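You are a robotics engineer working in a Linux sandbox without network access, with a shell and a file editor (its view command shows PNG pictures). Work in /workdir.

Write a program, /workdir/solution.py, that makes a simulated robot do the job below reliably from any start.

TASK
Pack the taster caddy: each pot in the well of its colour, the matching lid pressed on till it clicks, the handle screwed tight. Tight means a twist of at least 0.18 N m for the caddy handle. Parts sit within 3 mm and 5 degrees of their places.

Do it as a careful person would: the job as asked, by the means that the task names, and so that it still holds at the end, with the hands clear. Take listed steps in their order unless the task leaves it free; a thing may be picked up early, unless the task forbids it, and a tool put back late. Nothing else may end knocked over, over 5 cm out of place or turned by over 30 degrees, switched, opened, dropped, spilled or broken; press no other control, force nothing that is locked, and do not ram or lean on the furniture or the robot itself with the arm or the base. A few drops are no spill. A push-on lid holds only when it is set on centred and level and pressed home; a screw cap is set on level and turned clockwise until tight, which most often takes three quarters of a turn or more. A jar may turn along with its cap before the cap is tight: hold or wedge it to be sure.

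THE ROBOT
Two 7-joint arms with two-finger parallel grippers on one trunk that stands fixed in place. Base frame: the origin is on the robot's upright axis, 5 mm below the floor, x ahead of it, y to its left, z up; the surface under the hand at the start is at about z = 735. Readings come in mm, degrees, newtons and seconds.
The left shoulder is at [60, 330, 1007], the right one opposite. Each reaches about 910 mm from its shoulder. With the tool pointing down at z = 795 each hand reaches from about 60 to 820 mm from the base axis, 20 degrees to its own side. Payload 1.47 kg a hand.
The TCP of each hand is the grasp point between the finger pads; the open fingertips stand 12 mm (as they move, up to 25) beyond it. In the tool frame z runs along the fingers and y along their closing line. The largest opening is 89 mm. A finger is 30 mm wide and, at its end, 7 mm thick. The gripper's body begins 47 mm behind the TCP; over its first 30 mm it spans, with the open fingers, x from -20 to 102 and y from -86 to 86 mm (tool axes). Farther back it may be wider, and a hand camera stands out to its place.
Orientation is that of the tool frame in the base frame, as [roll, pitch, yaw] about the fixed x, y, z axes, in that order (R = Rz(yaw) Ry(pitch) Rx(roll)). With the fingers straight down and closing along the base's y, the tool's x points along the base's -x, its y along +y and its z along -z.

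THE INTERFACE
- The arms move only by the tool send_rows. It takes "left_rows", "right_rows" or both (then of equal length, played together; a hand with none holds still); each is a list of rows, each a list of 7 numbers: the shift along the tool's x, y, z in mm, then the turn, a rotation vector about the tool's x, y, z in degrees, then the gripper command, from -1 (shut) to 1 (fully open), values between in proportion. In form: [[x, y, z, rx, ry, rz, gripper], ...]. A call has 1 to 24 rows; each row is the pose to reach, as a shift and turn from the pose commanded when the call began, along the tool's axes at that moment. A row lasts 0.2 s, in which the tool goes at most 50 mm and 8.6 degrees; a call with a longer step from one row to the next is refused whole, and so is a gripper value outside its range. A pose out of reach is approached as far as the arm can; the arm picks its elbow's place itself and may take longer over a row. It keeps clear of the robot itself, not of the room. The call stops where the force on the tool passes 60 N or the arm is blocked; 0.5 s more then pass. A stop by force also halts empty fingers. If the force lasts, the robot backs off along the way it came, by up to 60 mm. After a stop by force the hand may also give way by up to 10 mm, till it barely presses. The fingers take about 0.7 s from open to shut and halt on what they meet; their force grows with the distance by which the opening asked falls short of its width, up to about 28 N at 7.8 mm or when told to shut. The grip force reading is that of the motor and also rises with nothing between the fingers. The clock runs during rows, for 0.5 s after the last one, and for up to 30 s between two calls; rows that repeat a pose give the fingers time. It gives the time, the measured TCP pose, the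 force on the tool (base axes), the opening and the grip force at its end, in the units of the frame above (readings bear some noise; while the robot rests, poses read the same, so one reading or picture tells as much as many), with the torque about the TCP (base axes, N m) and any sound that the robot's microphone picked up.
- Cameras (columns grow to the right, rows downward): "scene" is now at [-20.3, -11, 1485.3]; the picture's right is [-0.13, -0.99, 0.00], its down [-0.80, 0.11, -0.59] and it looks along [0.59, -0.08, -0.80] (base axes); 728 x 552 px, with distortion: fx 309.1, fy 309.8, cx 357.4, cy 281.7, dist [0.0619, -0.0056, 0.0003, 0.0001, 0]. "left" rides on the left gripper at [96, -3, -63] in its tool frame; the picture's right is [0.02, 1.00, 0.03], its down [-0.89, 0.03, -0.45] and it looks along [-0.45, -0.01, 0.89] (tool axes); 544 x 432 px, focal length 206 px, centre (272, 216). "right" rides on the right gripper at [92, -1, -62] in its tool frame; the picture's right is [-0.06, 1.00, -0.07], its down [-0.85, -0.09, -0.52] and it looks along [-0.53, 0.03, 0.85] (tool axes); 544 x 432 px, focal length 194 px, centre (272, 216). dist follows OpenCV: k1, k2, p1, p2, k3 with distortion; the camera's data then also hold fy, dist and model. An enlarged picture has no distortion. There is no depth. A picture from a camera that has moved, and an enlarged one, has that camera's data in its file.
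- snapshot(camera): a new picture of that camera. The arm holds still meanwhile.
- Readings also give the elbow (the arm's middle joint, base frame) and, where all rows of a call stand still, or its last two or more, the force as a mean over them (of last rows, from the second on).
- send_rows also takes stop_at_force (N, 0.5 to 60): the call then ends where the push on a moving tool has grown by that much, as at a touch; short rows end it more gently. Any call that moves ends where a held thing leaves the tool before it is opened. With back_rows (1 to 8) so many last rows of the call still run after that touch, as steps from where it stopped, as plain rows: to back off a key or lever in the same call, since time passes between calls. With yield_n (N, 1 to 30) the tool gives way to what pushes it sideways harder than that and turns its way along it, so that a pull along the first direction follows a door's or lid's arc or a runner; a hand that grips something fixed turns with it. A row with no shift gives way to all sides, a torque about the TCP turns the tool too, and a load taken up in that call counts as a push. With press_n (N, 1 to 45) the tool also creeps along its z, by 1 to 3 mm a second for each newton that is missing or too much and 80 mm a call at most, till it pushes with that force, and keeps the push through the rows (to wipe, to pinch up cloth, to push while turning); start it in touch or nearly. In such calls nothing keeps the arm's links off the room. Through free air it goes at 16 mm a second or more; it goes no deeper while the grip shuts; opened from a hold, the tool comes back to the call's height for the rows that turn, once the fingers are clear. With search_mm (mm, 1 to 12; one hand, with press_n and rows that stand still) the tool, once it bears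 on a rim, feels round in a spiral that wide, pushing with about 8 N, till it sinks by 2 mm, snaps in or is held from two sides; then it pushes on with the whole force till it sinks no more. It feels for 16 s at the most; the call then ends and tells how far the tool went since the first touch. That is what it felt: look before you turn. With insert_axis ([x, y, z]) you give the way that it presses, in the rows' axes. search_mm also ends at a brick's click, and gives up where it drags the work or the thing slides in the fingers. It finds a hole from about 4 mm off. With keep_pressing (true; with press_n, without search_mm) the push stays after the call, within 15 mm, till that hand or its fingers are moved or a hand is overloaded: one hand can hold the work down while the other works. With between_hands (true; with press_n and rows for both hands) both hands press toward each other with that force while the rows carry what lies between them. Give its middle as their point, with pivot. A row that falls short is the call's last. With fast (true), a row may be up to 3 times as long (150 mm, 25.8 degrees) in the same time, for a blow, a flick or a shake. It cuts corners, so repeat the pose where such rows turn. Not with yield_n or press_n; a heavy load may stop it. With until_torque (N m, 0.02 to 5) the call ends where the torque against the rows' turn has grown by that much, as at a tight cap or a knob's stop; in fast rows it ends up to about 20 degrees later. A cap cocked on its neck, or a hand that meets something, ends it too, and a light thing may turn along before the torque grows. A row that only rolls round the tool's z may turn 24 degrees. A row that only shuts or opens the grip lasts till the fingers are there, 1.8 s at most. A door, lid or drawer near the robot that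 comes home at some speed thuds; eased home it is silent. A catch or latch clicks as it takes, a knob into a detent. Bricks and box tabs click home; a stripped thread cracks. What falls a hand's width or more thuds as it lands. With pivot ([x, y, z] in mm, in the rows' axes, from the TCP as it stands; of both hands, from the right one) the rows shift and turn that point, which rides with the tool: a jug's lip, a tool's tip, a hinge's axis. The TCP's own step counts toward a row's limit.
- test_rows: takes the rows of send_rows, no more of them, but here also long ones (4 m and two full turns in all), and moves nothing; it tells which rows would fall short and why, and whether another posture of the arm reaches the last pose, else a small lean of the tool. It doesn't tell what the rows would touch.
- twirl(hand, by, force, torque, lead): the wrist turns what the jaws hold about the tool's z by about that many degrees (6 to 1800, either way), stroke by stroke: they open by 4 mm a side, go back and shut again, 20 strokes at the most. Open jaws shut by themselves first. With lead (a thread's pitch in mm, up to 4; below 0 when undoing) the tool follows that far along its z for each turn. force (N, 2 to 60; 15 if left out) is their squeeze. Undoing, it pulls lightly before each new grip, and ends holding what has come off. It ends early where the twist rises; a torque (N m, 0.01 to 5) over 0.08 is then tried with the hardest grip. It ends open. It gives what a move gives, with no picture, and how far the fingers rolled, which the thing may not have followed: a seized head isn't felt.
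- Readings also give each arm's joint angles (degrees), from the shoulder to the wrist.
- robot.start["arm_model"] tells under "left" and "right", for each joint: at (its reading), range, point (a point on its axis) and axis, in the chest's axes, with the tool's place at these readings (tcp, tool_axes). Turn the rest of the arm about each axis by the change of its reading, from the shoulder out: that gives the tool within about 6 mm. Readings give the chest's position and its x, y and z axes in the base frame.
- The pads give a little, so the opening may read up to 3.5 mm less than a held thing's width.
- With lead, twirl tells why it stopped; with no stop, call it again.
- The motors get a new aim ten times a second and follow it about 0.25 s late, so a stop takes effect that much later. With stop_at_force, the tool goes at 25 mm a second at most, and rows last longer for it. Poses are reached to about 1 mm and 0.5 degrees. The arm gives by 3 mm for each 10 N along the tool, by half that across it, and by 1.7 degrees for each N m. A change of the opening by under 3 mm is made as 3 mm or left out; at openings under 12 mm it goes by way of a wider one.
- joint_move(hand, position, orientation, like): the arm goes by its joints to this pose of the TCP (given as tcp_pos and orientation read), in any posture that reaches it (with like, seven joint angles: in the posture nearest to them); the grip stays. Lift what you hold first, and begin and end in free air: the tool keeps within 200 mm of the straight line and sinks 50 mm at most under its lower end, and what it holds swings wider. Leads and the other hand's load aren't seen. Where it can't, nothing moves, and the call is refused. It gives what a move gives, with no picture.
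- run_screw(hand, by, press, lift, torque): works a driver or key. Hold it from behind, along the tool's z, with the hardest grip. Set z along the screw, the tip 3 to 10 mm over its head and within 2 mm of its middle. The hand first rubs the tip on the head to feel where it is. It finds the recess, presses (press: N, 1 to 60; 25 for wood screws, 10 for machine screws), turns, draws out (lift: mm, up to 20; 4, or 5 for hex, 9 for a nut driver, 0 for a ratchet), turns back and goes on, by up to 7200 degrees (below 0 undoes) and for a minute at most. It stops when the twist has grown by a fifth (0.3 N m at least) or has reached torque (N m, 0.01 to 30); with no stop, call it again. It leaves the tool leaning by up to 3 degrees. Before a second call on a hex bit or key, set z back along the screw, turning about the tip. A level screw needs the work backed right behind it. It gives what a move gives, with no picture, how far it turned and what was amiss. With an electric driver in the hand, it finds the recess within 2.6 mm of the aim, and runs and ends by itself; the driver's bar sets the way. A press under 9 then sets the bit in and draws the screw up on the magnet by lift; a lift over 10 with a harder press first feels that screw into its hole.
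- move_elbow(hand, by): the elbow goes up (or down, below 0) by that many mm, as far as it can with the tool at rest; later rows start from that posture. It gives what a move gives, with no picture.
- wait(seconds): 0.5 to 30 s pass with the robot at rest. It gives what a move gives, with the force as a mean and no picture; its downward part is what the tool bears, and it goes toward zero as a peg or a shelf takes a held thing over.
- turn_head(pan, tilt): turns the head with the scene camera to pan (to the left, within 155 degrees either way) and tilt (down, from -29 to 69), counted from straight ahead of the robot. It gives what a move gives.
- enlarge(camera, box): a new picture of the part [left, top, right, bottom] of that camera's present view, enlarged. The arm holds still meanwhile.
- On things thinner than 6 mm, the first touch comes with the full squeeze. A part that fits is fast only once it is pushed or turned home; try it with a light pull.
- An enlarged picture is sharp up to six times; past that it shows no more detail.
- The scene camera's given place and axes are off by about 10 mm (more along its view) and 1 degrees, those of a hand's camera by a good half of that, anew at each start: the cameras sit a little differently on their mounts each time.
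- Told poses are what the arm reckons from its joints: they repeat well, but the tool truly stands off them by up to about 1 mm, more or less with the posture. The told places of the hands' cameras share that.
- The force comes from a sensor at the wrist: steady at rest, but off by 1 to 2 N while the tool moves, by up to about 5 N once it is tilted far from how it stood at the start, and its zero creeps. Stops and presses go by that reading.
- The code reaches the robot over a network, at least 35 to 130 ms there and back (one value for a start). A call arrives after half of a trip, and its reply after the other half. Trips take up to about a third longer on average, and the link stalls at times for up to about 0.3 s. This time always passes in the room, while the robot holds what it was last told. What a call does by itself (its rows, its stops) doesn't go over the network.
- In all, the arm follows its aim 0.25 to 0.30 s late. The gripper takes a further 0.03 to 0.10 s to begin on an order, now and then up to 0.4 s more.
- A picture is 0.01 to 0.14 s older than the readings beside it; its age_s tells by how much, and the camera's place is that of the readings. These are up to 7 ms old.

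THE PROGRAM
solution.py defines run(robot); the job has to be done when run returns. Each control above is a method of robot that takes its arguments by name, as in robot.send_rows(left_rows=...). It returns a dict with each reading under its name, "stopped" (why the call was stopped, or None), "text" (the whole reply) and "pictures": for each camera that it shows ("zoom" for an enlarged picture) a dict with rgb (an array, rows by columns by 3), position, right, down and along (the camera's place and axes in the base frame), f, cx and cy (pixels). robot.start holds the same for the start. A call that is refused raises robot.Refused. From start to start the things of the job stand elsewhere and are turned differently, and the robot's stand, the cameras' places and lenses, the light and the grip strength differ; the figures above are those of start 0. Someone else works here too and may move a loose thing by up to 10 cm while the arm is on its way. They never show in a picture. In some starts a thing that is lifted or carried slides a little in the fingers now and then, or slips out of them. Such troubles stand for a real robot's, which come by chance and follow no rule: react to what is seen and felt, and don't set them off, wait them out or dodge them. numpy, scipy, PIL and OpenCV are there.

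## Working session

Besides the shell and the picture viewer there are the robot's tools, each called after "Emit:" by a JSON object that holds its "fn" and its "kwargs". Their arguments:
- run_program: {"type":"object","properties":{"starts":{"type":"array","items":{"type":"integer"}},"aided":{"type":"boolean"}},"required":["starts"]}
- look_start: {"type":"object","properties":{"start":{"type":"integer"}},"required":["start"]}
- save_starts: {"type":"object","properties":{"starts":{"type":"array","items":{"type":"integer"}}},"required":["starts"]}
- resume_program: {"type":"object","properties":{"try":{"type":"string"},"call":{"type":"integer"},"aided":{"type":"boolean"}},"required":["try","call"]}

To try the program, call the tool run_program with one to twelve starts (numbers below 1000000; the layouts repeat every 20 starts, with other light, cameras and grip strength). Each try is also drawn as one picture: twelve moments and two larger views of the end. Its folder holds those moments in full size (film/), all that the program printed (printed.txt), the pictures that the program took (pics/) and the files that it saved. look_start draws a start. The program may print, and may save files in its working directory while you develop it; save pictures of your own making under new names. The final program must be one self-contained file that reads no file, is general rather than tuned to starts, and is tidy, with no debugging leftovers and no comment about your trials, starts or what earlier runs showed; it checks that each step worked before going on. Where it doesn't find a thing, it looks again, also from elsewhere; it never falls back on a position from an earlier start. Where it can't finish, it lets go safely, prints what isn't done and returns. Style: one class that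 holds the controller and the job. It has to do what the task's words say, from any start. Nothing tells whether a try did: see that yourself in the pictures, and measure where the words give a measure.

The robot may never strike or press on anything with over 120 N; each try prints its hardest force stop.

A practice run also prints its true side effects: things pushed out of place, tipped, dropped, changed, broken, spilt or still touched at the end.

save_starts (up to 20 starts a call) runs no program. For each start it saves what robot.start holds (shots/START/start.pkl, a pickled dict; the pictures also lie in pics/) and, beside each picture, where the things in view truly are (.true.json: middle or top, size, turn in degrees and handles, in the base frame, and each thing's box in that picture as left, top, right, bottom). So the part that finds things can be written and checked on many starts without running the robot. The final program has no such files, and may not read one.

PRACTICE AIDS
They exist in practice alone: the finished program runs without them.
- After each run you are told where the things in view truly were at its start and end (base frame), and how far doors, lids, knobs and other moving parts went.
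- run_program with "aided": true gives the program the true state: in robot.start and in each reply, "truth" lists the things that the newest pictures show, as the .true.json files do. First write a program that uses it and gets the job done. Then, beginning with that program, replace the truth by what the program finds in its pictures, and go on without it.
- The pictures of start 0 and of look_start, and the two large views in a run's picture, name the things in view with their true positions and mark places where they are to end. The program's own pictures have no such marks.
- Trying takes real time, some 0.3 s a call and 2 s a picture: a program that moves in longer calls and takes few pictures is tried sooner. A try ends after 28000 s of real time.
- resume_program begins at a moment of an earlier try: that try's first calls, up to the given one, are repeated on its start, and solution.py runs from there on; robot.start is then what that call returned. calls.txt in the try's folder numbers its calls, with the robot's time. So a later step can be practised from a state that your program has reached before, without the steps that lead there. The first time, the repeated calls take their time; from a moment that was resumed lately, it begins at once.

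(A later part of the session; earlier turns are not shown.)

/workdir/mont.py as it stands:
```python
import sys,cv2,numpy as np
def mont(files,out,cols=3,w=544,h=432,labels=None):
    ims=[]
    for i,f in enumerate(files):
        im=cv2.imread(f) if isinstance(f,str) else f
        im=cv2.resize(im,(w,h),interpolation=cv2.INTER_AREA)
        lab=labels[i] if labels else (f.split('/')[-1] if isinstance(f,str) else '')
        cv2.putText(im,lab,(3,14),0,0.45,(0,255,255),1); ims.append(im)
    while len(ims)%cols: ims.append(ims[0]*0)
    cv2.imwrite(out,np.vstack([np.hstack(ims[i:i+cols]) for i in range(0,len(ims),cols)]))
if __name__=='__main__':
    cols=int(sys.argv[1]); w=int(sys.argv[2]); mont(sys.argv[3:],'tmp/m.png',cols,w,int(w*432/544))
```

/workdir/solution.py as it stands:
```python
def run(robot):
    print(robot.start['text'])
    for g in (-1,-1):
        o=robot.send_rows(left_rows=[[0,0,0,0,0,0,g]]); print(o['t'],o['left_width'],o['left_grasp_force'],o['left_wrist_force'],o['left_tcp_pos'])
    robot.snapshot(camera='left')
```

```bash
cd /workdir && ls && wc -l src/*.py && cat build.py debug.py dev.py
```

```text
all.txt
base.py
build.py
debug.py
dev.py
lst.py
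meas.py
mk.py
mont.py
old
pics
runs
shots
solution.py
src
start0
t_arm.py
t_cal.py
t_col.py
t_item.py
t_parts.py
t_scene.py
tmp
   54 src/00_head.py
   53 src/10_geom.py
  106 src/11_geom2.py
   71 src/12_arm.py
  143 src/20_vision.py
  167 src/21_find.py
   54 src/22_ground.py
   50 src/23_grips.py
  161 src/30_motion.py
  221 src/40_look.py
  154 src/50_plan.py
  139 src/60_job.py
   54 src/collect.py
 1427 total
import sys
from dev import source
open('solution.py','w').write(source()+(open('debug.py').read() if 'dbg' in sys.argv else ''))


# ---- development hooks
import time, pickle, traceback
np.set_printoptions(suppress=True, precision=1, linewidth=220)
class Spy:
    def __init__(s, r): s.r=r; s.start=r.start; s.Refused=r.Refused; s.n=0; s.truth={}; s.log={}
    def __getattr__(s, k):
        def f(**a):
            try: o=getattr(s.r,k)(**a)
            except s.r.Refused as e: print('   REFUSED',k,e); raise
            finally: s.n+=1
            if k in('enlarge','snapshot'): s.truth.update({t['name']:t for t in o.get('truth',[])})
            ex=[l for l in o['text'].splitlines() if l.startswith('heard') or 'out of reach' in l]
            h=a.get('hand') or ('left' if 'left_rows' in a else 'right')
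            if o.get('stopped') or ex or 'press_n' in a or k=='twirl': print(f"     [{s.n}] {k} {({x:v for x,v in a.items() if 'rows' not in x and x not in('insert_axis','position','orientation','like')})} p{o[h+'_tcp_pos']} F{o[h+'_wrist_force']} T{o[h+'_ft_torque']} w{o[h+'_width']} q7 {o[h+'_joint angles'][6]}",(o.get('stopped') or '')[:60],ex or '',o.get('fingers rolled',''))
            return o
        return f
def tname(c): return {'pot':f'{c.colour} cracker pot','lid':f'{c.colour} pot lid','handle':'caddy handle','caddy':'taster caddy'}[c.kind]
def show(s,c):
    t=s.robot.truth.get(tname(c))
    return f"{name_of(c)} {c.place} tilt {angle(c.axes[:,2],UP):.1f} sc {c.score:.2f} r {getattr(c,'rating',0):.2f}"+(f" ERR {c.place-t['centre']-(6*c.scale*UP if c.kind=='caddy' else 0)} T{t['tilt']}" if t else '')
def slim(v): return moved(v,rgb=None,tone=None,fields={})
def hook(name,after):
    f=getattr(CaddyPacker,name)
    def g(s,*a,**k):
        s._before=s.held; o=f(s,*a,**k); m=after(s,o,*a)
        if m: print(f"[{s.robot.n}] t{s.state['t']:.0f} {name}:",m)
        return o
    setattr(CaddyPacker,name,g)
def keep(s,o,*a):
    s.robot.log[s.robot.n]=dict(view=slim(o),truth=dict(s.robot.truth),**{k:(v.copy() if hasattr(v,'copy') else v) for k,v in vars(s).items() if k not in('robot','mounts','scene','state')},state={k:v for k,v in s.state.items() if k not in('pictures','truth')},view_screens=None); s._last=(s.robot.n,o)
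def keep2(s,o,*a): s.robot.log[s.robot.n]['view']=slim(o)
hook('enlarged',keep); hook('look',keep2)
hook('calibrate',lambda s,o,h:f"{h} {show(s,s.caddy)} s {s.caddy.scale:.3f}/{s.robot.truth.get('taster caddy',{'size':[0]})['size'][0]/170:.3f} {s.camera_error[h]}")
hook('touch_caddy',lambda s,o,h:f"{o:.1f} seen {s.caddy.place[2]:.1f}")
hook('search',lambda s,o,v,c,sp:c+' '+' '.join(f"{n}:{p.rating:.2f}" for n,p in s.parts.items() if n not in s.packed))
hook('recognise',lambda s,o,h,p,v,hf:f"{len(v)} "+(show(s,o) if o else 'NONE '+name_of(p)))
hook('check_hold',lambda s,o,v:show(s,s.parts[name_of(s.held)])+f" d {s.held.place-s._before.place} {turn_vector(s.held.axes@s._before.axes.T)}")
hook('follow_caddy',lambda s,o,*a:f"{o} "+show(s,s.caddy)+f" yaw {bearing(s.caddy.axes[:,0]):.1f}")
hook('pick_up',lambda s,p,*a:f"{p.name} {p.hand} tilt {turn_vector(pointing_down(0).T@p.grip.axes)[1]:.0f} h {p.grip.height:.1f} open {p.grip.opening:.0f} merit {p.merit:.1f} margin {p.margin:.1f} ease {p.pick.ease:.0f},{p.place.ease:.0f} w {s.state[p.hand+'_width']}/{p.grip.width:.1f}")
def run(robot):
    r=Spy(robot); t=time.process_time()
    try: CaddyPacker(r).run()
    except Exception: traceback.print_exc(file=__import__('sys').stdout)
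    pickle.dump(r.log,open('log.pkl','wb')); print('cpu',round(time.process_time()-t))
import pickle,glob,re,numpy as np,cv2,time,sys
from mont import mont
np.set_printoptions(suppress=True,precision=2,linewidth=200)
def source():
    fs=sorted(glob.glob('src/[0-9]*.py')); s=''
    for f in fs:
        if f>='src/3' and 'class ' not in s: s+='\n\nclass CaddyPacker:\n'
        s+=open(f).read()
    return s
exec(compile(source(),'built','exec'))
def load(d):
    L=pickle.load(open(d+'/log.pkl','rb'))
    fs=sorted(f for f in glob.glob(d+'/pics/*.png') if '/000_' not in f)
    assert len(fs)==len(L),(len(fs),len(L))
    for v,f in zip(L,fs): v['rgb']=cv2.imread(f)[...,::-1]; v['file']=f
    return L
def bare():
    s=CaddyPacker.__new__(CaddyPacker); s.scale=1.0; s.camera_error={c:np.zeros(6) for c in ('scene','left','right')}; return s
def tr(v,n):
    for t in v['truth']:
        if t['name']==n: return t
def draw(view,items,others=()):
    im=np.ascontiguousarray(view.rgb[...,::-1]*1.3).clip(0,255).astype(np.uint8)
    for it in items:
        for u in project(view,outline(it,view,3,others)[0]): cv2.circle(im,(int(round(u[0])),int(round(u[1]))),1,(255,255,0),-1)
    return im
RUNS=sorted(glob.glob('runs/009_*')+glob.glob('runs/010_*'),key=lambda d:int(d.split('start')[1]))
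```

```bash
cd /workdir && cat src/00_head.py src/10_geom.py src/11_geom2.py src/12_arm.py
```

```text
"""Pack the taster caddy: pots into their wells, lids clicked on, the handle screwed tight.

Things are found by matching the outlines of their shapes to the edges in the pictures.
The caddy's rings give the size of the kit and serve to calibrate the cameras.
Units are mm, degrees, newtons and newton metres; places are in the base frame.
"""
from itertools import permutations, product
from types import SimpleNamespace

import cv2
import numpy as np
from scipy import ndimage
from scipy.spatial.transform import Rotation

AHEAD, LEFT, UP = np.eye(3)
SIDE = {"left": 1, "right": -1}
COLOURS = {"green": (-0.5, 0.7), "red": (1.0, 0.05), "orange": (0.6, 0.85), "cream": (0.1, 0.2)}

# The robot.
SHOULDER = {hand: np.array([60.0, 330.0 * side, 1007.0]) for hand, side in SIDE.items()}
UPPER_ARM, FOREARM, WRIST_OFFSET, HAND_LENGTH = 297.7, 351.2, 76.0, 247.0
UPPER_ARM_KINK, FOREARM_KINK = 10.2, 12.8
FULL_OPENING, SHUT_OPENING = 89.0, 14.0
WORK_X, WORK_Y, ROUGH_LEVEL = (200, 1100), (-760, 760), 735.0
SAFE_HEIGHT = 88.0
HAND_CAMERA_DOUBT, SCENE_CAMERA_DOUBT = (5, 5, 6, 0.6, 0.6, 0.6), (15, 15, 15, 1, 1, 1)

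# The kit at its nominal size. A round part is given along its axis, from its middle: the circles
# that show as edges (height, radius), its sides as pairs of those, and the cylinders (from, to,
# radius) that hide what lies behind them.
SHAPES = {
    "pot": dict(half=28.0, radius=25.0, score=0.58, seat=12.0, lying=(25, 0), solid=[(-28, 28, 25)],
                circles=[(-27, 25), (-9.2, 25.1), (12.6, 25.1), (27.2, 24.8)],
                sides=[((-26, 25), (26, 25))], opaque=[(-25, 12, 24.5)]),
    "lid": dict(half=6.0, radius=28.3, score=0.8, seat=37.0, solid=[(-6, 6, 28.3)],
                circles=[(-5.2, 28.1), (4.5, 28.0)],
                sides=[((-5, 28.2), (4, 28.2))], opaque=[(-5.2, 4.5, 28.0)]),
    "handle": dict(half=53.0, radius=17.0, score=0.54, seat=57.2, lying=(16.2, 1.3), solid=[(-53, -44, 15), (-44, 28, 10), (28, 53, 17)],
                   circles=[(-53, 15), (-45, 15), (34, 17), (47, 17), (53, 12)],
                   sides=[((-53, 15), (-45, 15)), ((-44, 9.4), (25, 9.4)), ((26, 10), (34, 17)),
                          ((34, 17), (47, 17)), ((47, 17), (53, 12))],
                   opaque=[(-53, -45, 15), (-45, 53, 9.4), (30, 51, 13.5), (34, 47, 17)]),
}
CADDY_HALF, CADDY_HEIGHT, WELL_PITCH, WELL_DEPTH = 85.0, 26.0, 48.0, 16.0
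STUD_HEIGHT, STUD_RADIUS = 14.0, 4.0
RING_INNER, RING_OUTER = 26.0, 34.0
CORNERS = np.array([[1.0, 1, 0], [-1, 1, 0], [-1, -1, 0], [1, -1, 0]])
BOARD_THICKNESS = 8.0
LEAFLET_HALF, LEAFLET_HEIGHT, LEAFLET_LEAN = 210.0, 270.0, 20.0
LEAST_OUTLINE, LEAST_RATING, SURE_RATING, CADDY_SCORE = 110.0, 0.5, 0.72, 0.5
CALIBRATION_STANCES = ((-150, 230, 15, -25), (-80, 300, 25), (-70, 200, 12, -20, -15), (-10, 220, 8, 20, 10))
SEARCH_STANCES = [(hand, *stance) for stance in ((60, 250, 0), (-100, 250, -100), (0, 0, 0), (0, 420, -60)) for hand in SIDE]
TIGHT, SETBACKS = 0.3, 3


def unit(v):
    return v / (np.linalg.norm(v, axis=-1, keepdims=True) + 1e-12)


def across(v, axis):
    """The part of v that is square to a unit axis."""
    return v - (v @ axis)[..., None] * axis


def heading(yaw):
    return np.array([np.cos(np.radians(yaw)), np.sin(np.radians(yaw)), 0.0])


def bearing(v):
    return np.degrees(np.arctan2(v[1], v[0]))


def angle(a, b):
    return np.degrees(np.arccos(np.clip(unit(a) @ unit(b), -1, 1)))


def signed_angle(a, b, axis):
    return np.degrees(np.arctan2(np.cross(a, b) @ axis, a @ b))


def corner(a, b, opposite):
    """The angle between two sides of a triangle."""
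    return np.degrees(np.arccos(np.clip((a * a + b * b - opposite ** 2) / (2 * a * b), -1, 1)))


def turn(axis, degrees=1.0):
    return cv2.Rodrigues(np.radians(degrees) * np.asarray(axis, float))[0]


def swing(a, b):
    """The least turn that takes direction a to direction b."""
    return turn(unit(np.cross(a, b)), angle(a, b))


def pointing_down(yaw):
    """Tool axes with the fingers down and the hand's camera looking towards yaw."""
    return turn(UP, yaw) @ np.diag([-1.0, 1.0, -1.0])


def leaning(yaw, degrees):
    """The turn that leans downward fingers towards yaw."""
    return turn(heading(yaw - 90), degrees)


def turn_vector(axes):
    return Rotation.from_matrix(axes).as_rotvec(degrees=True)


def thing(kind, place, scale, axes=np.eye(3), colour=None):
    """A part or the caddy. A part's place is its middle, the caddy's the middle of its top."""
    return SimpleNamespace(kind=kind, place=np.array(place, float), scale=scale, axes=axes, colour=colour, score=0.0)


def moved(item, **changes):
    return SimpleNamespace(**{**vars(item), **changes})


def name_of(item):
    return f"{item.colour} {item.kind}" if item.colour else item.kind


def is_lying(item):
    return bool(abs(item.axes[2, 2]) < 0.6)


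def circle(height, radius, spacing):
    """Points and tangents of a level circle round the z axis."""
    count = max(8, int(2 * np.pi * radius / spacing))
    a = np.arange(count) * 2 * np.pi / count
    return (np.c_[radius * np.cos(a), radius * np.sin(a), np.full(count, height)],
            np.c_[-np.sin(a), np.cos(a), np.zeros(count)])


def segment(a, b, spacing):
    """Points and tangents of a straight line."""
    count = max(1, int(np.linalg.norm(b - a) / spacing))
    return a + np.outer((np.arange(count) + 0.5) / count, b - a), np.tile(unit(b - a), (count, 1))


def grid(half_x, half_y, step):
    """Level offsets, rows by columns by 3."""
    x, y = (step * np.arange(-int(half / step), int(half / step) + 1) for half in (half_x, half_y))
    return np.dstack([*np.meshgrid(x, y, indexing="ij"), np.zeros((len(x), len(y)))])


def hidden(points, eye, cylinder):
    """Which points a cylinder (middle, axis, half length, radius) hides from the eye."""
    middle, axis, half, radius = cylinder
    start, ray = points - middle, eye - points
    flat_start, flat_ray = across(start, axis), across(ray, axis)
    a, b = (flat_ray ** 2).sum(-1) + 1e-9, (flat_start * flat_ray).sum(-1)
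    root = b * b - a * ((flat_start ** 2).sum(-1) - radius ** 2)
    width = np.sqrt(np.maximum(root, 0))
    ends = (np.array([[-half], [half]]) - start @ axis) / (ray @ axis + 1e-9)
    enter = np.maximum(np.maximum((-b - width) / a, ends.min(0)), 0)
    return (root > 0) & (enter < np.minimum(np.minimum((width - b) / a, ends.max(0)), 1))


def project(view, points):
    local = (points - view.eye) @ view.axes
    return local[..., :2] * (view.f / np.maximum(local[..., 2:], 1.0)) + view.centre


def framed(view, pixels, margin=3):
    return ((pixels > margin) & (pixels < view.size - 1 - margin)).all(-1)


def sample(image, pixels):
    """Image values at an array (rows by columns by 2) of pixels; zero outside the image."""
    return cv2.remap(image, pixels.astype(np.float32), None, cv2.INTER_LINEAR)


def corrected(view, error):
    """A view with its camera shifted and turned by a six-part error in the camera's own axes."""
    return moved(view, eye=view.eye + view.axes @ error[:3], axes=view.axes @ turn(error[3:]))


def edge_field(view, blur):
    """Edge directions as doubled-angle vectors, about 1 long on any clear edge and spread by blur pixels."""
    blur = round(2 * blur) / 2
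    if 0 not in view.fields:
        gx, gy = (cv2.Sobel(view.tone, cv2.CV_32F, *order, scale=0.125) for order in ((1, 0), (0, 1)))
        xx, yy, xy = (gx * gx).sum(2), (gy * gy).sum(2), (gx * gy).sum(2)
        floor = 4 * np.median((xx + yy)[view.rgb.any(2)]) + 2e-5
        view.fields[0] = np.dstack([xx - yy, 2 * xy]) / (cv2.dilate(xx + yy, np.ones((3, 3))) + floor)[..., None]
    if blur not in view.fields:
        view.fields[blur] = cv2.GaussianBlur(view.fields[0], (0, 0), blur) * np.float32(np.hypot(1, blur / 1.3))
    return view.fields[blur]


def normals(view, points, tangents):
    along = unit(project(view, points + 0.1 * tangents) - project(view, points))
    return np.c_[along[:, 1], -along[:, 0]]


def nearest_edges(view, points, tangents, span):
    """For each outline point the likeliest edge within span pixels: its pixel, normal and weight."""
    pixels, normal = project(view, points), normals(view, points, tangents)
    steps = np.arange(-span - 1, span + 1.1, 0.5)
    line = pixels[:, None] + normal[:, None] * steps[:, None]
    beside = normal[:, None, ::-1] * [1, -1]
    profile = sum(sample(view.tone, line + k * beside) for k in (-1.5, 0, 1.5)) / 3
    slope = np.linalg.norm(profile[:, 2:] - profile[:, :-2], axis=2)
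    doubled = np.c_[normal[:, 0] ** 2 - normal[:, 1] ** 2, 2 * normal[:, 0] * normal[:, 1]]
    clear = (sample(edge_field(view, 0), line[:, 2:-2]) * doubled[:, None]).sum(2).clip(0)
    left, top, right = slope[:, :-2], slope[:, 1:-1], slope[:, 2:]
    merit = clear * top ** 0.3 * (top >= left) * (top >= right) * np.exp(-(steps[2:-2] / span) ** 2)
    pick = np.arange(len(points)), merit.argmax(1)
    bulge = np.minimum(left[pick] - 2 * top[pick] + right[pick], -1e-9)
    offset = steps[2:-2][pick[1]] + 0.5 * np.clip(0.5 * (left[pick] - right[pick]) / bulge, -1, 1)
    weight = clear[pick] * (merit[pick] > 0) * (clear[pick] > 0.2) * framed(view, pixels, span + 3)
    return pixels + normal * offset[:, None], normal, weight



def posture(hand, place, axes):
    """The elbow-up joint angles for a pose, and its ease: how far the arm stays inside its limits."""
    z, side = axes[:, 2], SIDE[hand]
    forearm = heading(bearing(place - SHOULDER[hand]))
    for _ in range(3):
        out = unit(across(forearm, z))
        wrist = place - HAND_LENGTH * z - WRIST_OFFSET * out - SHOULDER[hand]
        span, yaw, slope = np.linalg.norm(wrist), bearing(wrist), angle(wrist, UP)
        upper = slope - corner(span, UPPER_ARM, FOREARM) - UPPER_ARM_KINK
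        lower = slope + corner(span, FOREARM, UPPER_ARM) + FOREARM_KINK
        forearm = leaning(yaw, -lower) @ UP
    bend = angle(forearm, z) * np.sign(forearm @ out)
    twist = signed_angle(heading(yaw + 90), np.cross(forearm, z), forearm)
    roll = signed_angle(out, axes[:, 0], -z)
    ease = min(UPPER_ARM + FOREARM - 8 - span, span - 200, 166 - abs(roll), bend - 14, 100 - abs(twist))
    return np.array([-side * yaw, upper, 0, lower - upper, -side * twist, bend, side * roll]), ease


def pose_of(hand, joints):
    """The tool's pose at some joint angles."""
    side = SIDE[hand]
    upper = turn(UP, -side * joints[0]) @ turn(LEFT, joints[1]) @ turn(UP, -side * joints[2])
    lower = upper @ turn(LEFT, joints[3])
    wrist = lower @ turn(UP, -side * joints[4]) @ turn(LEFT, joints[5])
    place = (SHOULDER[hand] + UPPER_ARM * upper @ turn(LEFT, UPPER_ARM_KINK) @ UP
             + FOREARM * lower @ turn(LEFT, -FOREARM_KINK) @ UP + wrist @ [-WRIST_OFFSET, 0, HAND_LENGTH])
    return place, wrist @ turn(UP, 180 - side * joints[6])


def straight_way(hand, start, end, step):
    """Poses on the straight way from one pose to another, rolling round the side that the wrist allows."""
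    yaws, leans, rolls = [], [], []
    for place, axes in (start, end):
        yaws.append(bearing(-swing(axes[:, 2], -UP) @ axes[:, 0]))
        leans.append(turn_vector(pointing_down(yaws[-1]).T @ axes))
        joints = posture(hand, place, axes)[0]
        rolls.append(SIDE[hand] * (joints[6] - joints[0]))
    roll = (yaws[1] - yaws[0] + 180) % 360 - 180
    length = np.linalg.norm(end[0] - start[0])
    if abs(roll) > 10 or length > 150:
        roll += 360 * round((rolls[1] - rolls[0] - roll) / 360)
    count = int(max(length / step, np.hypot(roll, np.linalg.norm(leans[1] - leans[0])) / 6.5)) + 1
    return [(start[0] + k * (end[0] - start[0]),
             pointing_down(yaws[0] + k * roll) @ turn(leans[0] + k * (leans[1] - leans[0])))
            for k in np.arange(1, count + 1) / count]


def raised(pose, by):
    return pose[0] + by * UP, pose[1]


def finger_length(opening):
    """How far the fingertips stand beyond the TCP."""
    return np.interp(opening, [0, 20, 35, 50, 62, 75, 89], [24.1, 25.2, 24.5, 22.8, 20.5, 17.4, 12.2])


def hand_balls(opening):
    """Balls (x, y, z, radius) in the tool's frame that fill the fingers, the hand's body and its camera."""
    y, z = opening / 2, finger_length(opening)
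    half = [(x, y + 3.5, z - 3.5, 3.6) for x in (-12.5, -6, 0, 6, 12.5)]
    half += [(x, y + 7, z - back, 7) for x in (-9, 0, 9) for back in (13, 22, 31, 40)]
    half += [(0, y + 10, z - 54, 15), (0, y + 35, z - 76, 17), (0, 28, -70, 25), (-10, 12, -110, 48)]
    middle = [(0, 0, -70, 25), (92, 0, -75, 26), (60, 0, -105, 14), (0, 0, -175, 48), (0, 0, -245, 60)]
    return np.vstack([half, np.array(half) * [1, -1, 1, 1], middle])


def lowest(pose, balls):
    """The height of the lowest point of some balls that ride on the tool."""
    return (pose[0][2] + balls[:, :3] @ pose[1][2] - balls[:, 3]).min()
```

```bash
cd /workdir && cat src/20_vision.py src/21_find.py src/22_ground.py src/23_grips.py
```

```text
def make_view(rgb, eye, axes, f, centre):
    """A picture with its pinhole camera. screens are cylinders, such as fingers, that block the sight."""
    log = np.log(rgb + 25)
    return SimpleNamespace(rgb=rgb, tone=1.6 * log - log.mean(2, keepdims=True), fields={}, screens=[], f=f,
                           eye=np.array(eye, float), axes=axes, size=np.array(rgb.shape[1::-1]), centre=centre)


def picture_view(picture):
    u, _, v = np.linalg.svd(np.array([picture["right"], picture["down"], picture["along"]]).T)
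    return make_view(cv2.GaussianBlur(picture["rgb"].astype(np.float32), (0, 0), 0.8), picture["position"],
                     u @ v, picture["f"], np.array([picture["cx"], picture["cy"]]) - 0.5)


def plan_view(views, level):
    """Joins views from one eye into one that looks straight down, a pixel to a mm at the given level."""
    eye = views[0].eye
    x, y = np.meshgrid(np.arange(*WORK_X), np.arange(*WORK_Y), indexing="ij")
    points = np.dstack([x, y, np.full(x.shape, level)])
    rgb = np.zeros(points.shape, np.float32)
    for view in views:
        pixels = project(view, points)
        rgb = np.where(framed(view, pixels)[..., None], sample(view.rgb, pixels), rgb)
    axes = np.array([[0.0, 1, 0], [1, 0, 0], [0, 0, -1]])
    return make_view(rgb, eye, axes, eye[2] - level, np.array([eye[1] - WORK_Y[0], eye[0] - WORK_X[0]]))


def cylinders(item, grown, which="opaque"):
    """The opaque or the solid cylinders of a part."""
    s, axis = item.scale, item.axes[:, 2]
    return [(item.place + axis * s * (low + high) / 2, axis, s * (high - low) / 2 + grown, s * radius + grown)
            for low, high, radius in SHAPES[item.kind][which]]


def in_sight(points, view, others):
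    """Which points lie in a picture, not hidden by the fingers or by other parts."""
    seen = framed(view, project(view, points))
    for screen in view.screens + [c for other in others for c in cylinders(other, 1.0)]:
        seen &= ~hidden(points, view.eye, screen)
    return seen


def outline(item, view, spacing, others=None):
    """The points and tangents of a thing's edges that face a camera; given other parts, only those in sight."""
    if item.kind == "caddy":
        curves = [segment(a * CADDY_HALF, b * CADDY_HALF, spacing) for a, b in zip(CORNERS, np.roll(CORNERS, 1, 0))]
        ring, tangents = circle(0, RING_OUTER, spacing)
        curves += [(ring + WELL_PITCH * corner, tangents) for corner in CORNERS]
    else:
        shape, eye = SHAPES[item.kind], (view.eye - item.place) @ item.axes / item.scale
        curves = [circle(height, radius, spacing) for height, radius in shape["circles"]]
        for (h0, r0), (h1, r1) in shape["sides"]:
            graze = (r0 + (r1 - r0) * (eye[2] - h0) / (h1 - h0)) / np.hypot(*eye[:2])
            for side in (-1, 1) if abs(graze) < 0.95 else ():
                out = heading(bearing(eye) + side * np.degrees(np.arccos(graze)))
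                curves.append(segment(r0 * out + h0 * UP, r1 * out + h1 * UP, spacing))
    points = np.vstack([c[0] for c in curves]) @ item.axes.T * item.scale + item.place
    tangents = np.vstack([c[1] for c in curves]) @ item.axes.T
    seen = np.ones(len(points), bool) if others is None else in_sight(points, view, others)
    for screen in cylinders(item, -0.4) if item.kind in SHAPES else ():
        seen &= ~hidden(points, view.eye, screen)
    return points[seen], tangents[seen]


def match(item, views, shifts=np.zeros((1, 3)), slack=0.3, others=None):
    """How well a thing's outline lies on edges, give or take slack mm, at each of some shifts."""
    total, count, spacing = np.zeros(len(shifts)), 0, np.clip(4 * slack, 2, 8)
    for view in views:
        points, tangents = outline(item, view, spacing, others)
        if len(points) < 8:
            continue
        n = normals(view, points, tangents)
        doubled = np.c_[n[:, 0] ** 2 - n[:, 1] ** 2, 2 * n[:, 0] * n[:, 1]].astype(np.float32)
        field = edge_field(view, slack * view.f / abs((item.place - view.eye) @ view.axes[:, 2]))
        local, steps = ((v @ view.axes).astype(np.float32) for v in (points - view.eye, shifts))
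        for i in range(0, len(shifts), 2000):
            x, y, z = (steps[i:i + 2000, None, k] + local[:, k] for k in range(3))
            zoom, (cx, cy) = np.float32(view.f) / np.maximum(z, 1), np.float32(view.centre)
            found = cv2.remap(field, x * zoom + cx, y * zoom + cy, cv2.INTER_LINEAR)
            agreement = found[..., 0] * doubled[:, 0] + found[..., 1] * doubled[:, 1]
            total[i:i + 2000] += agreement.clip(-0.3, 1).sum(1)
        count += len(points)
    return total / max(count, LEAST_OUTLINE / spacing)


def fit(item, views, spans, freedom, others=(), prior=None):
    """Pull a thing's outline onto the nearest edges, searching the given spans (mm) in turn.

    freedom holds the expected errors, zero for fixed, of the shift (3) and turn (3) in the axes of
    the prior and, to calibrate, of the size in percent and the camera's shift (3) and turn (3).
    Gives the fitted thing, with its score and with the camera's error."""
    prior = prior or item
    sigma = np.r_[freedom, np.zeros(13 - len(freedom))]
    free = np.flatnonzero(sigma)
    x = np.r_[(item.place - prior.place) @ prior.axes,
              Rotation.from_matrix(prior.axes.T @ item.axes).as_rotvec(degrees=True), np.zeros(7)]

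    def posed(x):
        return moved(item, place=prior.place + prior.axes @ x[:3], axes=prior.axes @ turn(x[3:6]),
                     scale=item.scale * (1 + x[6] / 100))

    def misses(x, pairs):
        at = posed(x)
        return np.concatenate([
            ((project(corrected(view, x[7:]), at.place + local @ at.axes.T * at.scale) - edge) * normal).sum(1) * pixel
            for view, local, edge, normal, pixel in pairs])

    for span in spans:
        at, pairs, weights = posed(x), [], []
        for view in views:
            seen_from = corrected(view, x[7:])
            points, tangents = outline(at, seen_from, 2.0, others)
            if len(points) < 8:
                continue
            pixel = (at.place - view.eye) @ view.axes[:, 2] / view.f
            edge, normal, weight = nearest_edges(seen_from, points, tangents, max(span / pixel, 1.5))
            pairs.append((view, (points - at.place) @ at.axes / at.scale, edge, normal, pixel))
            weights.append(weight)
        for _ in range(3 if pairs else 0):
            miss = misses(x, pairs)
            slopes = np.array([misses(x + 0.01 * np.eye(13)[k], pairs) - miss for k in free]).T * 100
            weight = np.concatenate(weights) / (1 + (3 * miss / span) ** 2)
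            x[free] -= np.linalg.solve(slopes.T @ (slopes * weight[:, None]) + np.diag(sigma[free] ** -2.0),
                                       slopes.T @ (weight * miss) + x[free] / sigma[free] ** 2)
    score = match(posed(x), [corrected(view, x[7:]) for view in views], others=others)[0]
    return moved(posed(x), score=score, camera_error=x[7:])


def best_first(items):
    return sorted(items, key=lambda item: -item.score)


def peaks(guesses, views, half, step, keep, others=None):
    """The best matches of some guesses, each slid about by up to half (x, y)."""
    found = []
    shifts = grid(*half, step)
    for guess in guesses:
        score = match(guess, views, shifts.reshape(-1, 3), 0.5 * step, others).reshape(shifts.shape[:2])
        tops = np.argwhere(score >= cv2.dilate(score, np.ones((5, 5))))
        for i, j in tops[np.argsort(-score[tuple(tops.T)])[:keep]]:
            found.append(moved(guess, place=guess.place + shifts[i, j], score=score[i, j]))
    return best_first(found)[:keep]


LID_FACE = np.vstack([circle(5, radius, 4)[0] for radius in (7, 14, 21)])


def chroma(rgb):
    """Colour without brightness: the logarithms of red over green and of green over blue."""
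    return -np.diff(np.log(rgb + 0.12 * rgb.max(-1, keepdims=True) + 1), axis=-1)


def chromas_at(item, local, view, others=()):
    """The chromas at those of a thing's points that are in sight."""
    points = item.place + item.scale * local @ item.axes.T
    return chroma(sample(view.rgb, project(view, points)[None])[0])[in_sight(points, view, others)]


def read_rings(caddy, views):
    """Which corner of the caddy has which colour, and how these colours and wood look in the views."""
    def seen(local):
        return np.median(np.vstack([chromas_at(caddy, local, view) for view in views]), axis=0)

    ring = circle(0, (RING_INNER + RING_OUTER) / 2, 3)[0]
    rings = np.array([seen(ring + WELL_PITCH * corner) for corner in CORNERS])
    order = min(permutations(COLOURS), key=lambda names: np.linalg.norm(rings - [COLOURS[n] for n in names]))
    palette = dict(zip(order, rings), wood=seen(circle(0, 22, 3)[0]))
    palette["grey"] = palette["cream"] - 1.6 * np.array(COLOURS["cream"])
    return dict(zip(order, CORNERS)), palette


def likeness(item, views, palette, others=()):
    """From 0 to 1, how much a part shows its colour: on a lid's face, on a pot's label and its
    paler crackers, or on the handle's shaft."""
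    shades = list(palette.items())
    if item.kind == "pot":
        shades = [(name, tint) for name, tint in shades if name != "wood"]
        shades += [(name, (tint + palette["grey"]) / 2) for name, tint in shades]
    found = []
    for view in views:
        if item.kind == "lid":
            local = LID_FACE
        elif item.kind == "pot":
            front = bearing((view.eye - item.place) @ item.axes)
            label = [25 * heading(front + a) + h * UP for a in range(-50, 51, 5) for h in (-6, 9)]
            local = np.vstack([label, circle(12, 10, 3)[0]])
        else:
            local = segment(-40 * UP, 45 * UP, 2)[0]
        found.append(chromas_at(item, local, view, others))
    nearest = np.linalg.norm(np.vstack(found)[:, None] - [tint for _, tint in shades], axis=2).argmin(1)
    wanted = ("wood", "cream") if item.kind == "handle" else (item.colour,)
    return min(sum(shades[k][0] in wanted for k in nearest) / max(0.65 * len(nearest), 8), 1.0)


def plainness(lid, views, others):
    """From 0 to 1, how free of edges a lid's face is."""
    points = lid.place + lid.scale * LID_FACE @ lid.axes.T
    strength = np.concatenate([np.linalg.norm(sample(edge_field(view, 0), project(view, points)[None])[0], axis=1)
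                               [in_sight(points, view, others)] for view in views])
    return min((strength < 0.4).sum() / max(0.8 * len(strength), 8), 1.0)


def rated(item, views, palette, others=()):
    """A fitted part with a rating of about 1 where its shape and colour are as they should be."""
    looks = likeness(item, views, palette, others) * (plainness(item, views, others) if item.kind == "lid" else 1)
    return moved(item, rating=looks * item.score / SHAPES[item.kind]["score"])


def find_caddy(views, level):
    """The likeliest caddy on a table of about that level."""
    guesses = [thing("caddy", (560, 0, level + CADDY_HEIGHT), scale, turn(UP, yaw))
               for scale in (0.88, 0.94, 1.0, 1.06, 1.12) for yaw in range(0, 90, 6)]
    return best_first([fit(guess, views, (8, 5, 3, 2), (30, 30, 0, 0, 0, 20, 10))
                       for guess in peaks(guesses, views, (290, 460), 7, 12)])[0]


def find_leaflet(plan, level, caddy):
    """The foot of the leaflet that stands behind the caddy: the long line past which all is brighter."""
    red = np.log(cv2.GaussianBlur(plan.rgb[..., 0], (0, 0), 1.5) + 10)
    found = []
    for yaw in np.arange(-40, 41, 1.5):
        points = [*caddy.place[:2], level] + (grid(170, 480, 3) + [270, 0, 0]) @ turn(UP, yaw).T
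        tone = sample(red, project(plan, points))
        step = cv2.blur((tone[3:] - tone[:-3]).clip(-0.15, 0.15), (int(2 * LEAFLET_HALF / 3), 1))
        step -= np.linspace(0, 0.1, len(step))[:, None]
        i, j = np.unravel_index(step.argmax(), step.shape)
        found.append(moved(thing("leaflet", points[i + 2, j], 1, turn(UP, yaw)), score=step[i, j]))
    return best_first(found)[0]


def kit(scale):
    """All parts, in the order in which they are packed."""
    return [thing(kind, np.zeros(3), scale, colour=colour) for kind in SHAPES
            for colour in (COLOURS if kind != "handle" else [None])]


def resting(part, level, lying):
    """A part standing or lying on a surface at some level."""
    shape = SHAPES[part.kind]
    height, slope = shape["lying"] if lying else (shape["half"], 90)
    return moved(part, place=(level + part.scale * height) * UP, axes=turn(LEFT, 90 - slope), level=level)


def attitudes(item, spread):
    """Ways in which a part may rest, from a rough idea of it; it may lean by up to spread degrees."""
    axis = item.axes[:, 2]
    if abs(axis[2]) < 0.6:
        yaws = np.arange(-2, 3) * 6 if spread < 20 else np.arange(0, 180, 8)
        return [moved(item, axes=swing(UP, heading(bearing(axis) + yaw + end) + rise * UP))
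                for yaw in yaws for end in (0, 180) for rise in (-0.07, 0.1)]
    upright = np.diag([1.0, np.sign(axis[2]), np.sign(axis[2])])
    leans = [leaning(yaw, lean) for lean in range(12, spread + 1, 12) for yaw in range(0, 360, 720 // lean)]
    return [item] + [moved(item, axes=lean @ upright) for lean in [np.eye(3)] + leans]


def pin_down(item, views, half, others=(), spread=12, rise=4.0):
    """The best fit of a part within half mm (level) and about rise mm (up or down) of a rough idea of it."""
    guesses = [moved(guess, place=guess.place + up * UP) for guess in attitudes(item, spread)
               for up in (np.arange(-rise, rise + 1, 8) if len(views) > 1 else [0])]
    fits = []
    for guess in peaks(guesses, views, (half, half), 3.0, 6, others):
        shift = 1 / np.hypot(guess.axes[2] / rise, 1 / 30)
        fits.append(fit(guess, views, (4, 2.5, 1.5, 1.0, 1.0), (*shift, 15, 15, 0), others))
    return best_first(fits)[0]


def core(item):
    """Points along the middle of a part."""
    reach = max(SHAPES[item.kind]["half"] - SHAPES[item.kind]["radius"], 0) * item.scale
    return item.place + np.outer([-reach, 0, reach], item.axes[:, 2])


def distance_to(item, points):
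    """How far points are from a part or the caddy; below 0 inside it."""
    local = (points - item.place) @ item.axes / item.scale
    if item.kind == "caddy":
        sides = [np.abs(local + CADDY_HEIGHT * UP) - [CADDY_HALF, CADDY_HALF, CADDY_HEIGHT]]
        solids = [(0, STUD_HEIGHT, STUD_RADIUS)]
    else:
        sides, solids = [], SHAPES[item.kind]["solid"]
    sides += [np.stack([np.hypot(local[..., 0], local[..., 1]) - radius,
                        np.maximum(low - local[..., 2], local[..., 2] - high)], -1) for low, high, radius in solids]
    return item.scale * np.min([np.linalg.norm(d.clip(0), axis=-1) + d.max(-1).clip(None, 0) for d in sides], axis=0)


def find_parts(wanted, known, view, spots, palette, allowed):
    """Search a view round some spots for the wanted parts, each given as it might rest."""
    found = []
    for kind, lying, level in sorted({(part.kind, is_lying(part), part.level) for part in wanted}):
        alike = [part for part in wanted if (part.kind, is_lying(part), part.level) == (kind, lying, level)]
        rough = []
        for spot in spots:
            guesses = [moved(alike[0], place=np.r_[spot[:2], alike[0].place[2]], axes=turn(UP, yaw) @ alike[0].axes)
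                       for yaw in (range(0, 360, 9) if lying else [0])]
            rough += [guess for guess in peaks(guesses, [view], (104, 104), 4, 10) if allowed(guess)]
        for part in alike:
            tinted = [moved(guess, colour=part.colour) for guess in rough]
            kept = []
            for guess in sorted(tinted, key=lambda g: -g.score * (0.5 + likeness(g, [view], palette))):
                if len(kept) < 7 and all(np.linalg.norm(guess.place - other.place) > 16 for other in kept):
                    kept.append(guess)
            found += [rated(pin_down(guess, [view], 16, known, rise=1.0), [view], palette, known) for guess in kept]
    taken = []
    for item in sorted(found, key=lambda item: -item.rating):
        clash = any(distance_to(b, core(a)).min() < 4 or hidden(a.place[None], view.eye, cylinders(b, 0, "solid")[0])[0]
                    for other in [*known, *taken] for a, b in permutations((item, other)))
        if item.rating > LEAST_RATING and not clash and name_of(item) not in map(name_of, taken):
            taken.append(item)
    return taken


def find_boards(plan, level, caddy, parts, palette):
    """The wooden boards beside the caddy, as rectangles with their half sides."""
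    wood = chroma(cv2.blur(plan.rgb, (3, 3))).sum(2) > palette["wood"].sum() - 0.47
    covered = np.zeros(wood.shape, np.uint8)
    for item in [caddy, *parts]:
        cv2.fillConvexPoly(covered, cv2.convexHull(project(plan, hull(item)).astype(np.int32)), 1)
    covered = cv2.dilate(covered, np.ones((9, 9)))
    wood = wood[tuple(ndimage.distance_transform_edt(covered, return_distances=False, return_indices=True))]
    labels, count = ndimage.label(ndimage.distance_transform_edt(wood) > 55)
    boards = []
    for label in range(1, count + 1):
        middle, sides, yaw = cv2.minAreaRect(np.argwhere(labels == label).astype(np.int32))
        board = thing("board", np.add([*middle, level], [WORK_X[0], WORK_Y[0], 0]), 1, turn(UP, yaw))
        if np.linalg.norm(board.place - caddy.place) < 430 and min(sides) > 30 and max(sides) < 240:
            boards.append(moved(board, half=np.array(sides) / 2 + 54))
    return boards


def inside_boards(boards, points):
    """How far points lie inside the outline of any of the boards; below 0 outside."""
    depths = [(board.half - np.abs((points - board.place) @ board.axes)[..., :2]).min(-1) for board in boards]
    return np.max([np.full(points.shape[:-1], -1000.0), *depths], axis=0)


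def distance_to_leaflet(leaflet, points):
    local = (points - leaflet.place) @ leaflet.axes
    return np.max([-local @ turn(LEFT, LEAFLET_LEAN)[:, 0], np.abs(local[..., 1]) - LEAFLET_HALF,
                   local[..., 2] - LEAFLET_HEIGHT], axis=0)


def hull(item):
    """Points on the outer edges of a part or the caddy."""
    if item.kind == "caddy":
        local = np.vstack([CADDY_HALF * CORNERS, CADDY_HALF * CORNERS - CADDY_HEIGHT * UP])
    else:
        local = np.vstack([circle(height, radius, 9)[0] for *ends, radius in SHAPES[item.kind]["solid"] for height in ends])
    return item.place + item.scale * local @ item.axes.T


def relocate_caddy(caddy, views, half, others=(), swivel=0):
    """The caddy fitted anew on its table, within half mm and swivel degrees of where it was."""
    guesses = [moved(caddy, axes=turn(UP, yaw) @ caddy.axes) for yaw in range(-swivel, swivel + 1, 3)]
    return best_first([fit(guess, views, (4, 2.5, 1.5, 1), (20, 20, 0, 0, 0, 10), others)
                       for guess in [caddy] + peaks(guesses, views, (half, half), 4, 4, others)])[0]


def calibrate_on(caddy, views, freedom):
    """The caddy and a hand camera's error, fitted together to views from several sides."""
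    guesses = [moved(caddy, place=caddy.place + up * UP, scale=caddy.scale * (1 + size / 100))
               for up in {-freedom[2], 0, freedom[2]} for size in {-freedom[6], 0, freedom[6]}]
    return best_first([fit(guess, views, (12, 9, 7, 5, 3, 2, 1.2, 1.2), (*freedom, *HAND_CAMERA_DOUBT), prior=caddy)
                       for guess in peaks(guesses, views, (24, 24), 8, 4)])[0]


def grips_for(part, to_stand):
    """The ways to hold a part. In each, the fingers are tilted about their closing line, their
    anchor point lies at a height on the part's axis, and they come with a certain opening."""
    s = part.scale
    if part.kind == "lid":
        width = 56.5 * s
        ways = [(tilt, -7 * np.sign(tilt), 0, 1.3 - 6 * s + 0.14 * abs(tilt) + up, abs(tilt) / 4 + up ** 2 / 2.5)
                for tilt in (0, 10, -10, 20, -20, 30) for up in (0, 2.5, 5.5)]
    elif part.kind == "pot":
        width = 50 * s
        if is_lying(part):
            ways = [(-45, 0, 10, 10 * s, 0)] if to_stand else [(tilt, 0, 14, 0, 0) for tilt in (-90, 90)]
        else:
            ways = [(tilt, 0, 12, up * s, abs(tilt) / 6 + up / 5 - 2)
                    for tilt in (0, 14, -14, 28, -28, 42) for up in (11, 20)]
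    elif is_lying(part):
        width = 19 * s
        ways = [(-40, 0, 0, -12 * s, 0)] if to_stand else [(tilt, 0, 10, 4 * s, 0) for tilt in (-90, 90)]
    else:
        width, ways = 33.6 * s, [(0, 0, 18, 40 * s, 0)]
    slacks = ((28, 0), (22, 1)) if part.kind == "handle" and to_stand else ((16, 0), (7, 4))
    return [SimpleNamespace(axes=pointing_down(0) @ turn(LEFT, tilt), height=height, width=width, cost=cost + more,
                            anchor=np.array([x, 0, finger_length(width) - back]), opening=width + slack)
            for tilt, x, back, height, cost in ways for slack, more in slacks]


def holding(part, grip):
    """The tool's pose in which a grip holds a part."""
    axes = part.axes @ grip.axes
    return part.place + grip.height * part.axes[:, 2] - axes @ grip.anchor, axes


def spins(part, grip):
    """The part turned about its own axis in all the ways that let a grip come from above."""
    axis = part.axes[:, 2]
    if is_lying(part):
        x = unit(across(-UP, axis)) * np.sign(grip.axes[0, 2])
        return [moved(part, axes=np.array([x, np.cross(axis, x), axis]).T)]
    return [moved(part, axes=swing(UP, axis) @ turn(UP, yaw)) for yaw in range(0, 360, 12)]


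def in_frame(part, pose):
    """A part's place and axes as seen from the tool."""
    return moved(part, place=(part.place - pose[0]) @ pose[1], axes=pose[1].T @ part.axes)


def from_frame(part, pose):
    return moved(part, place=pose[0] + pose[1] @ part.place, axes=pose[1] @ part.axes)
```

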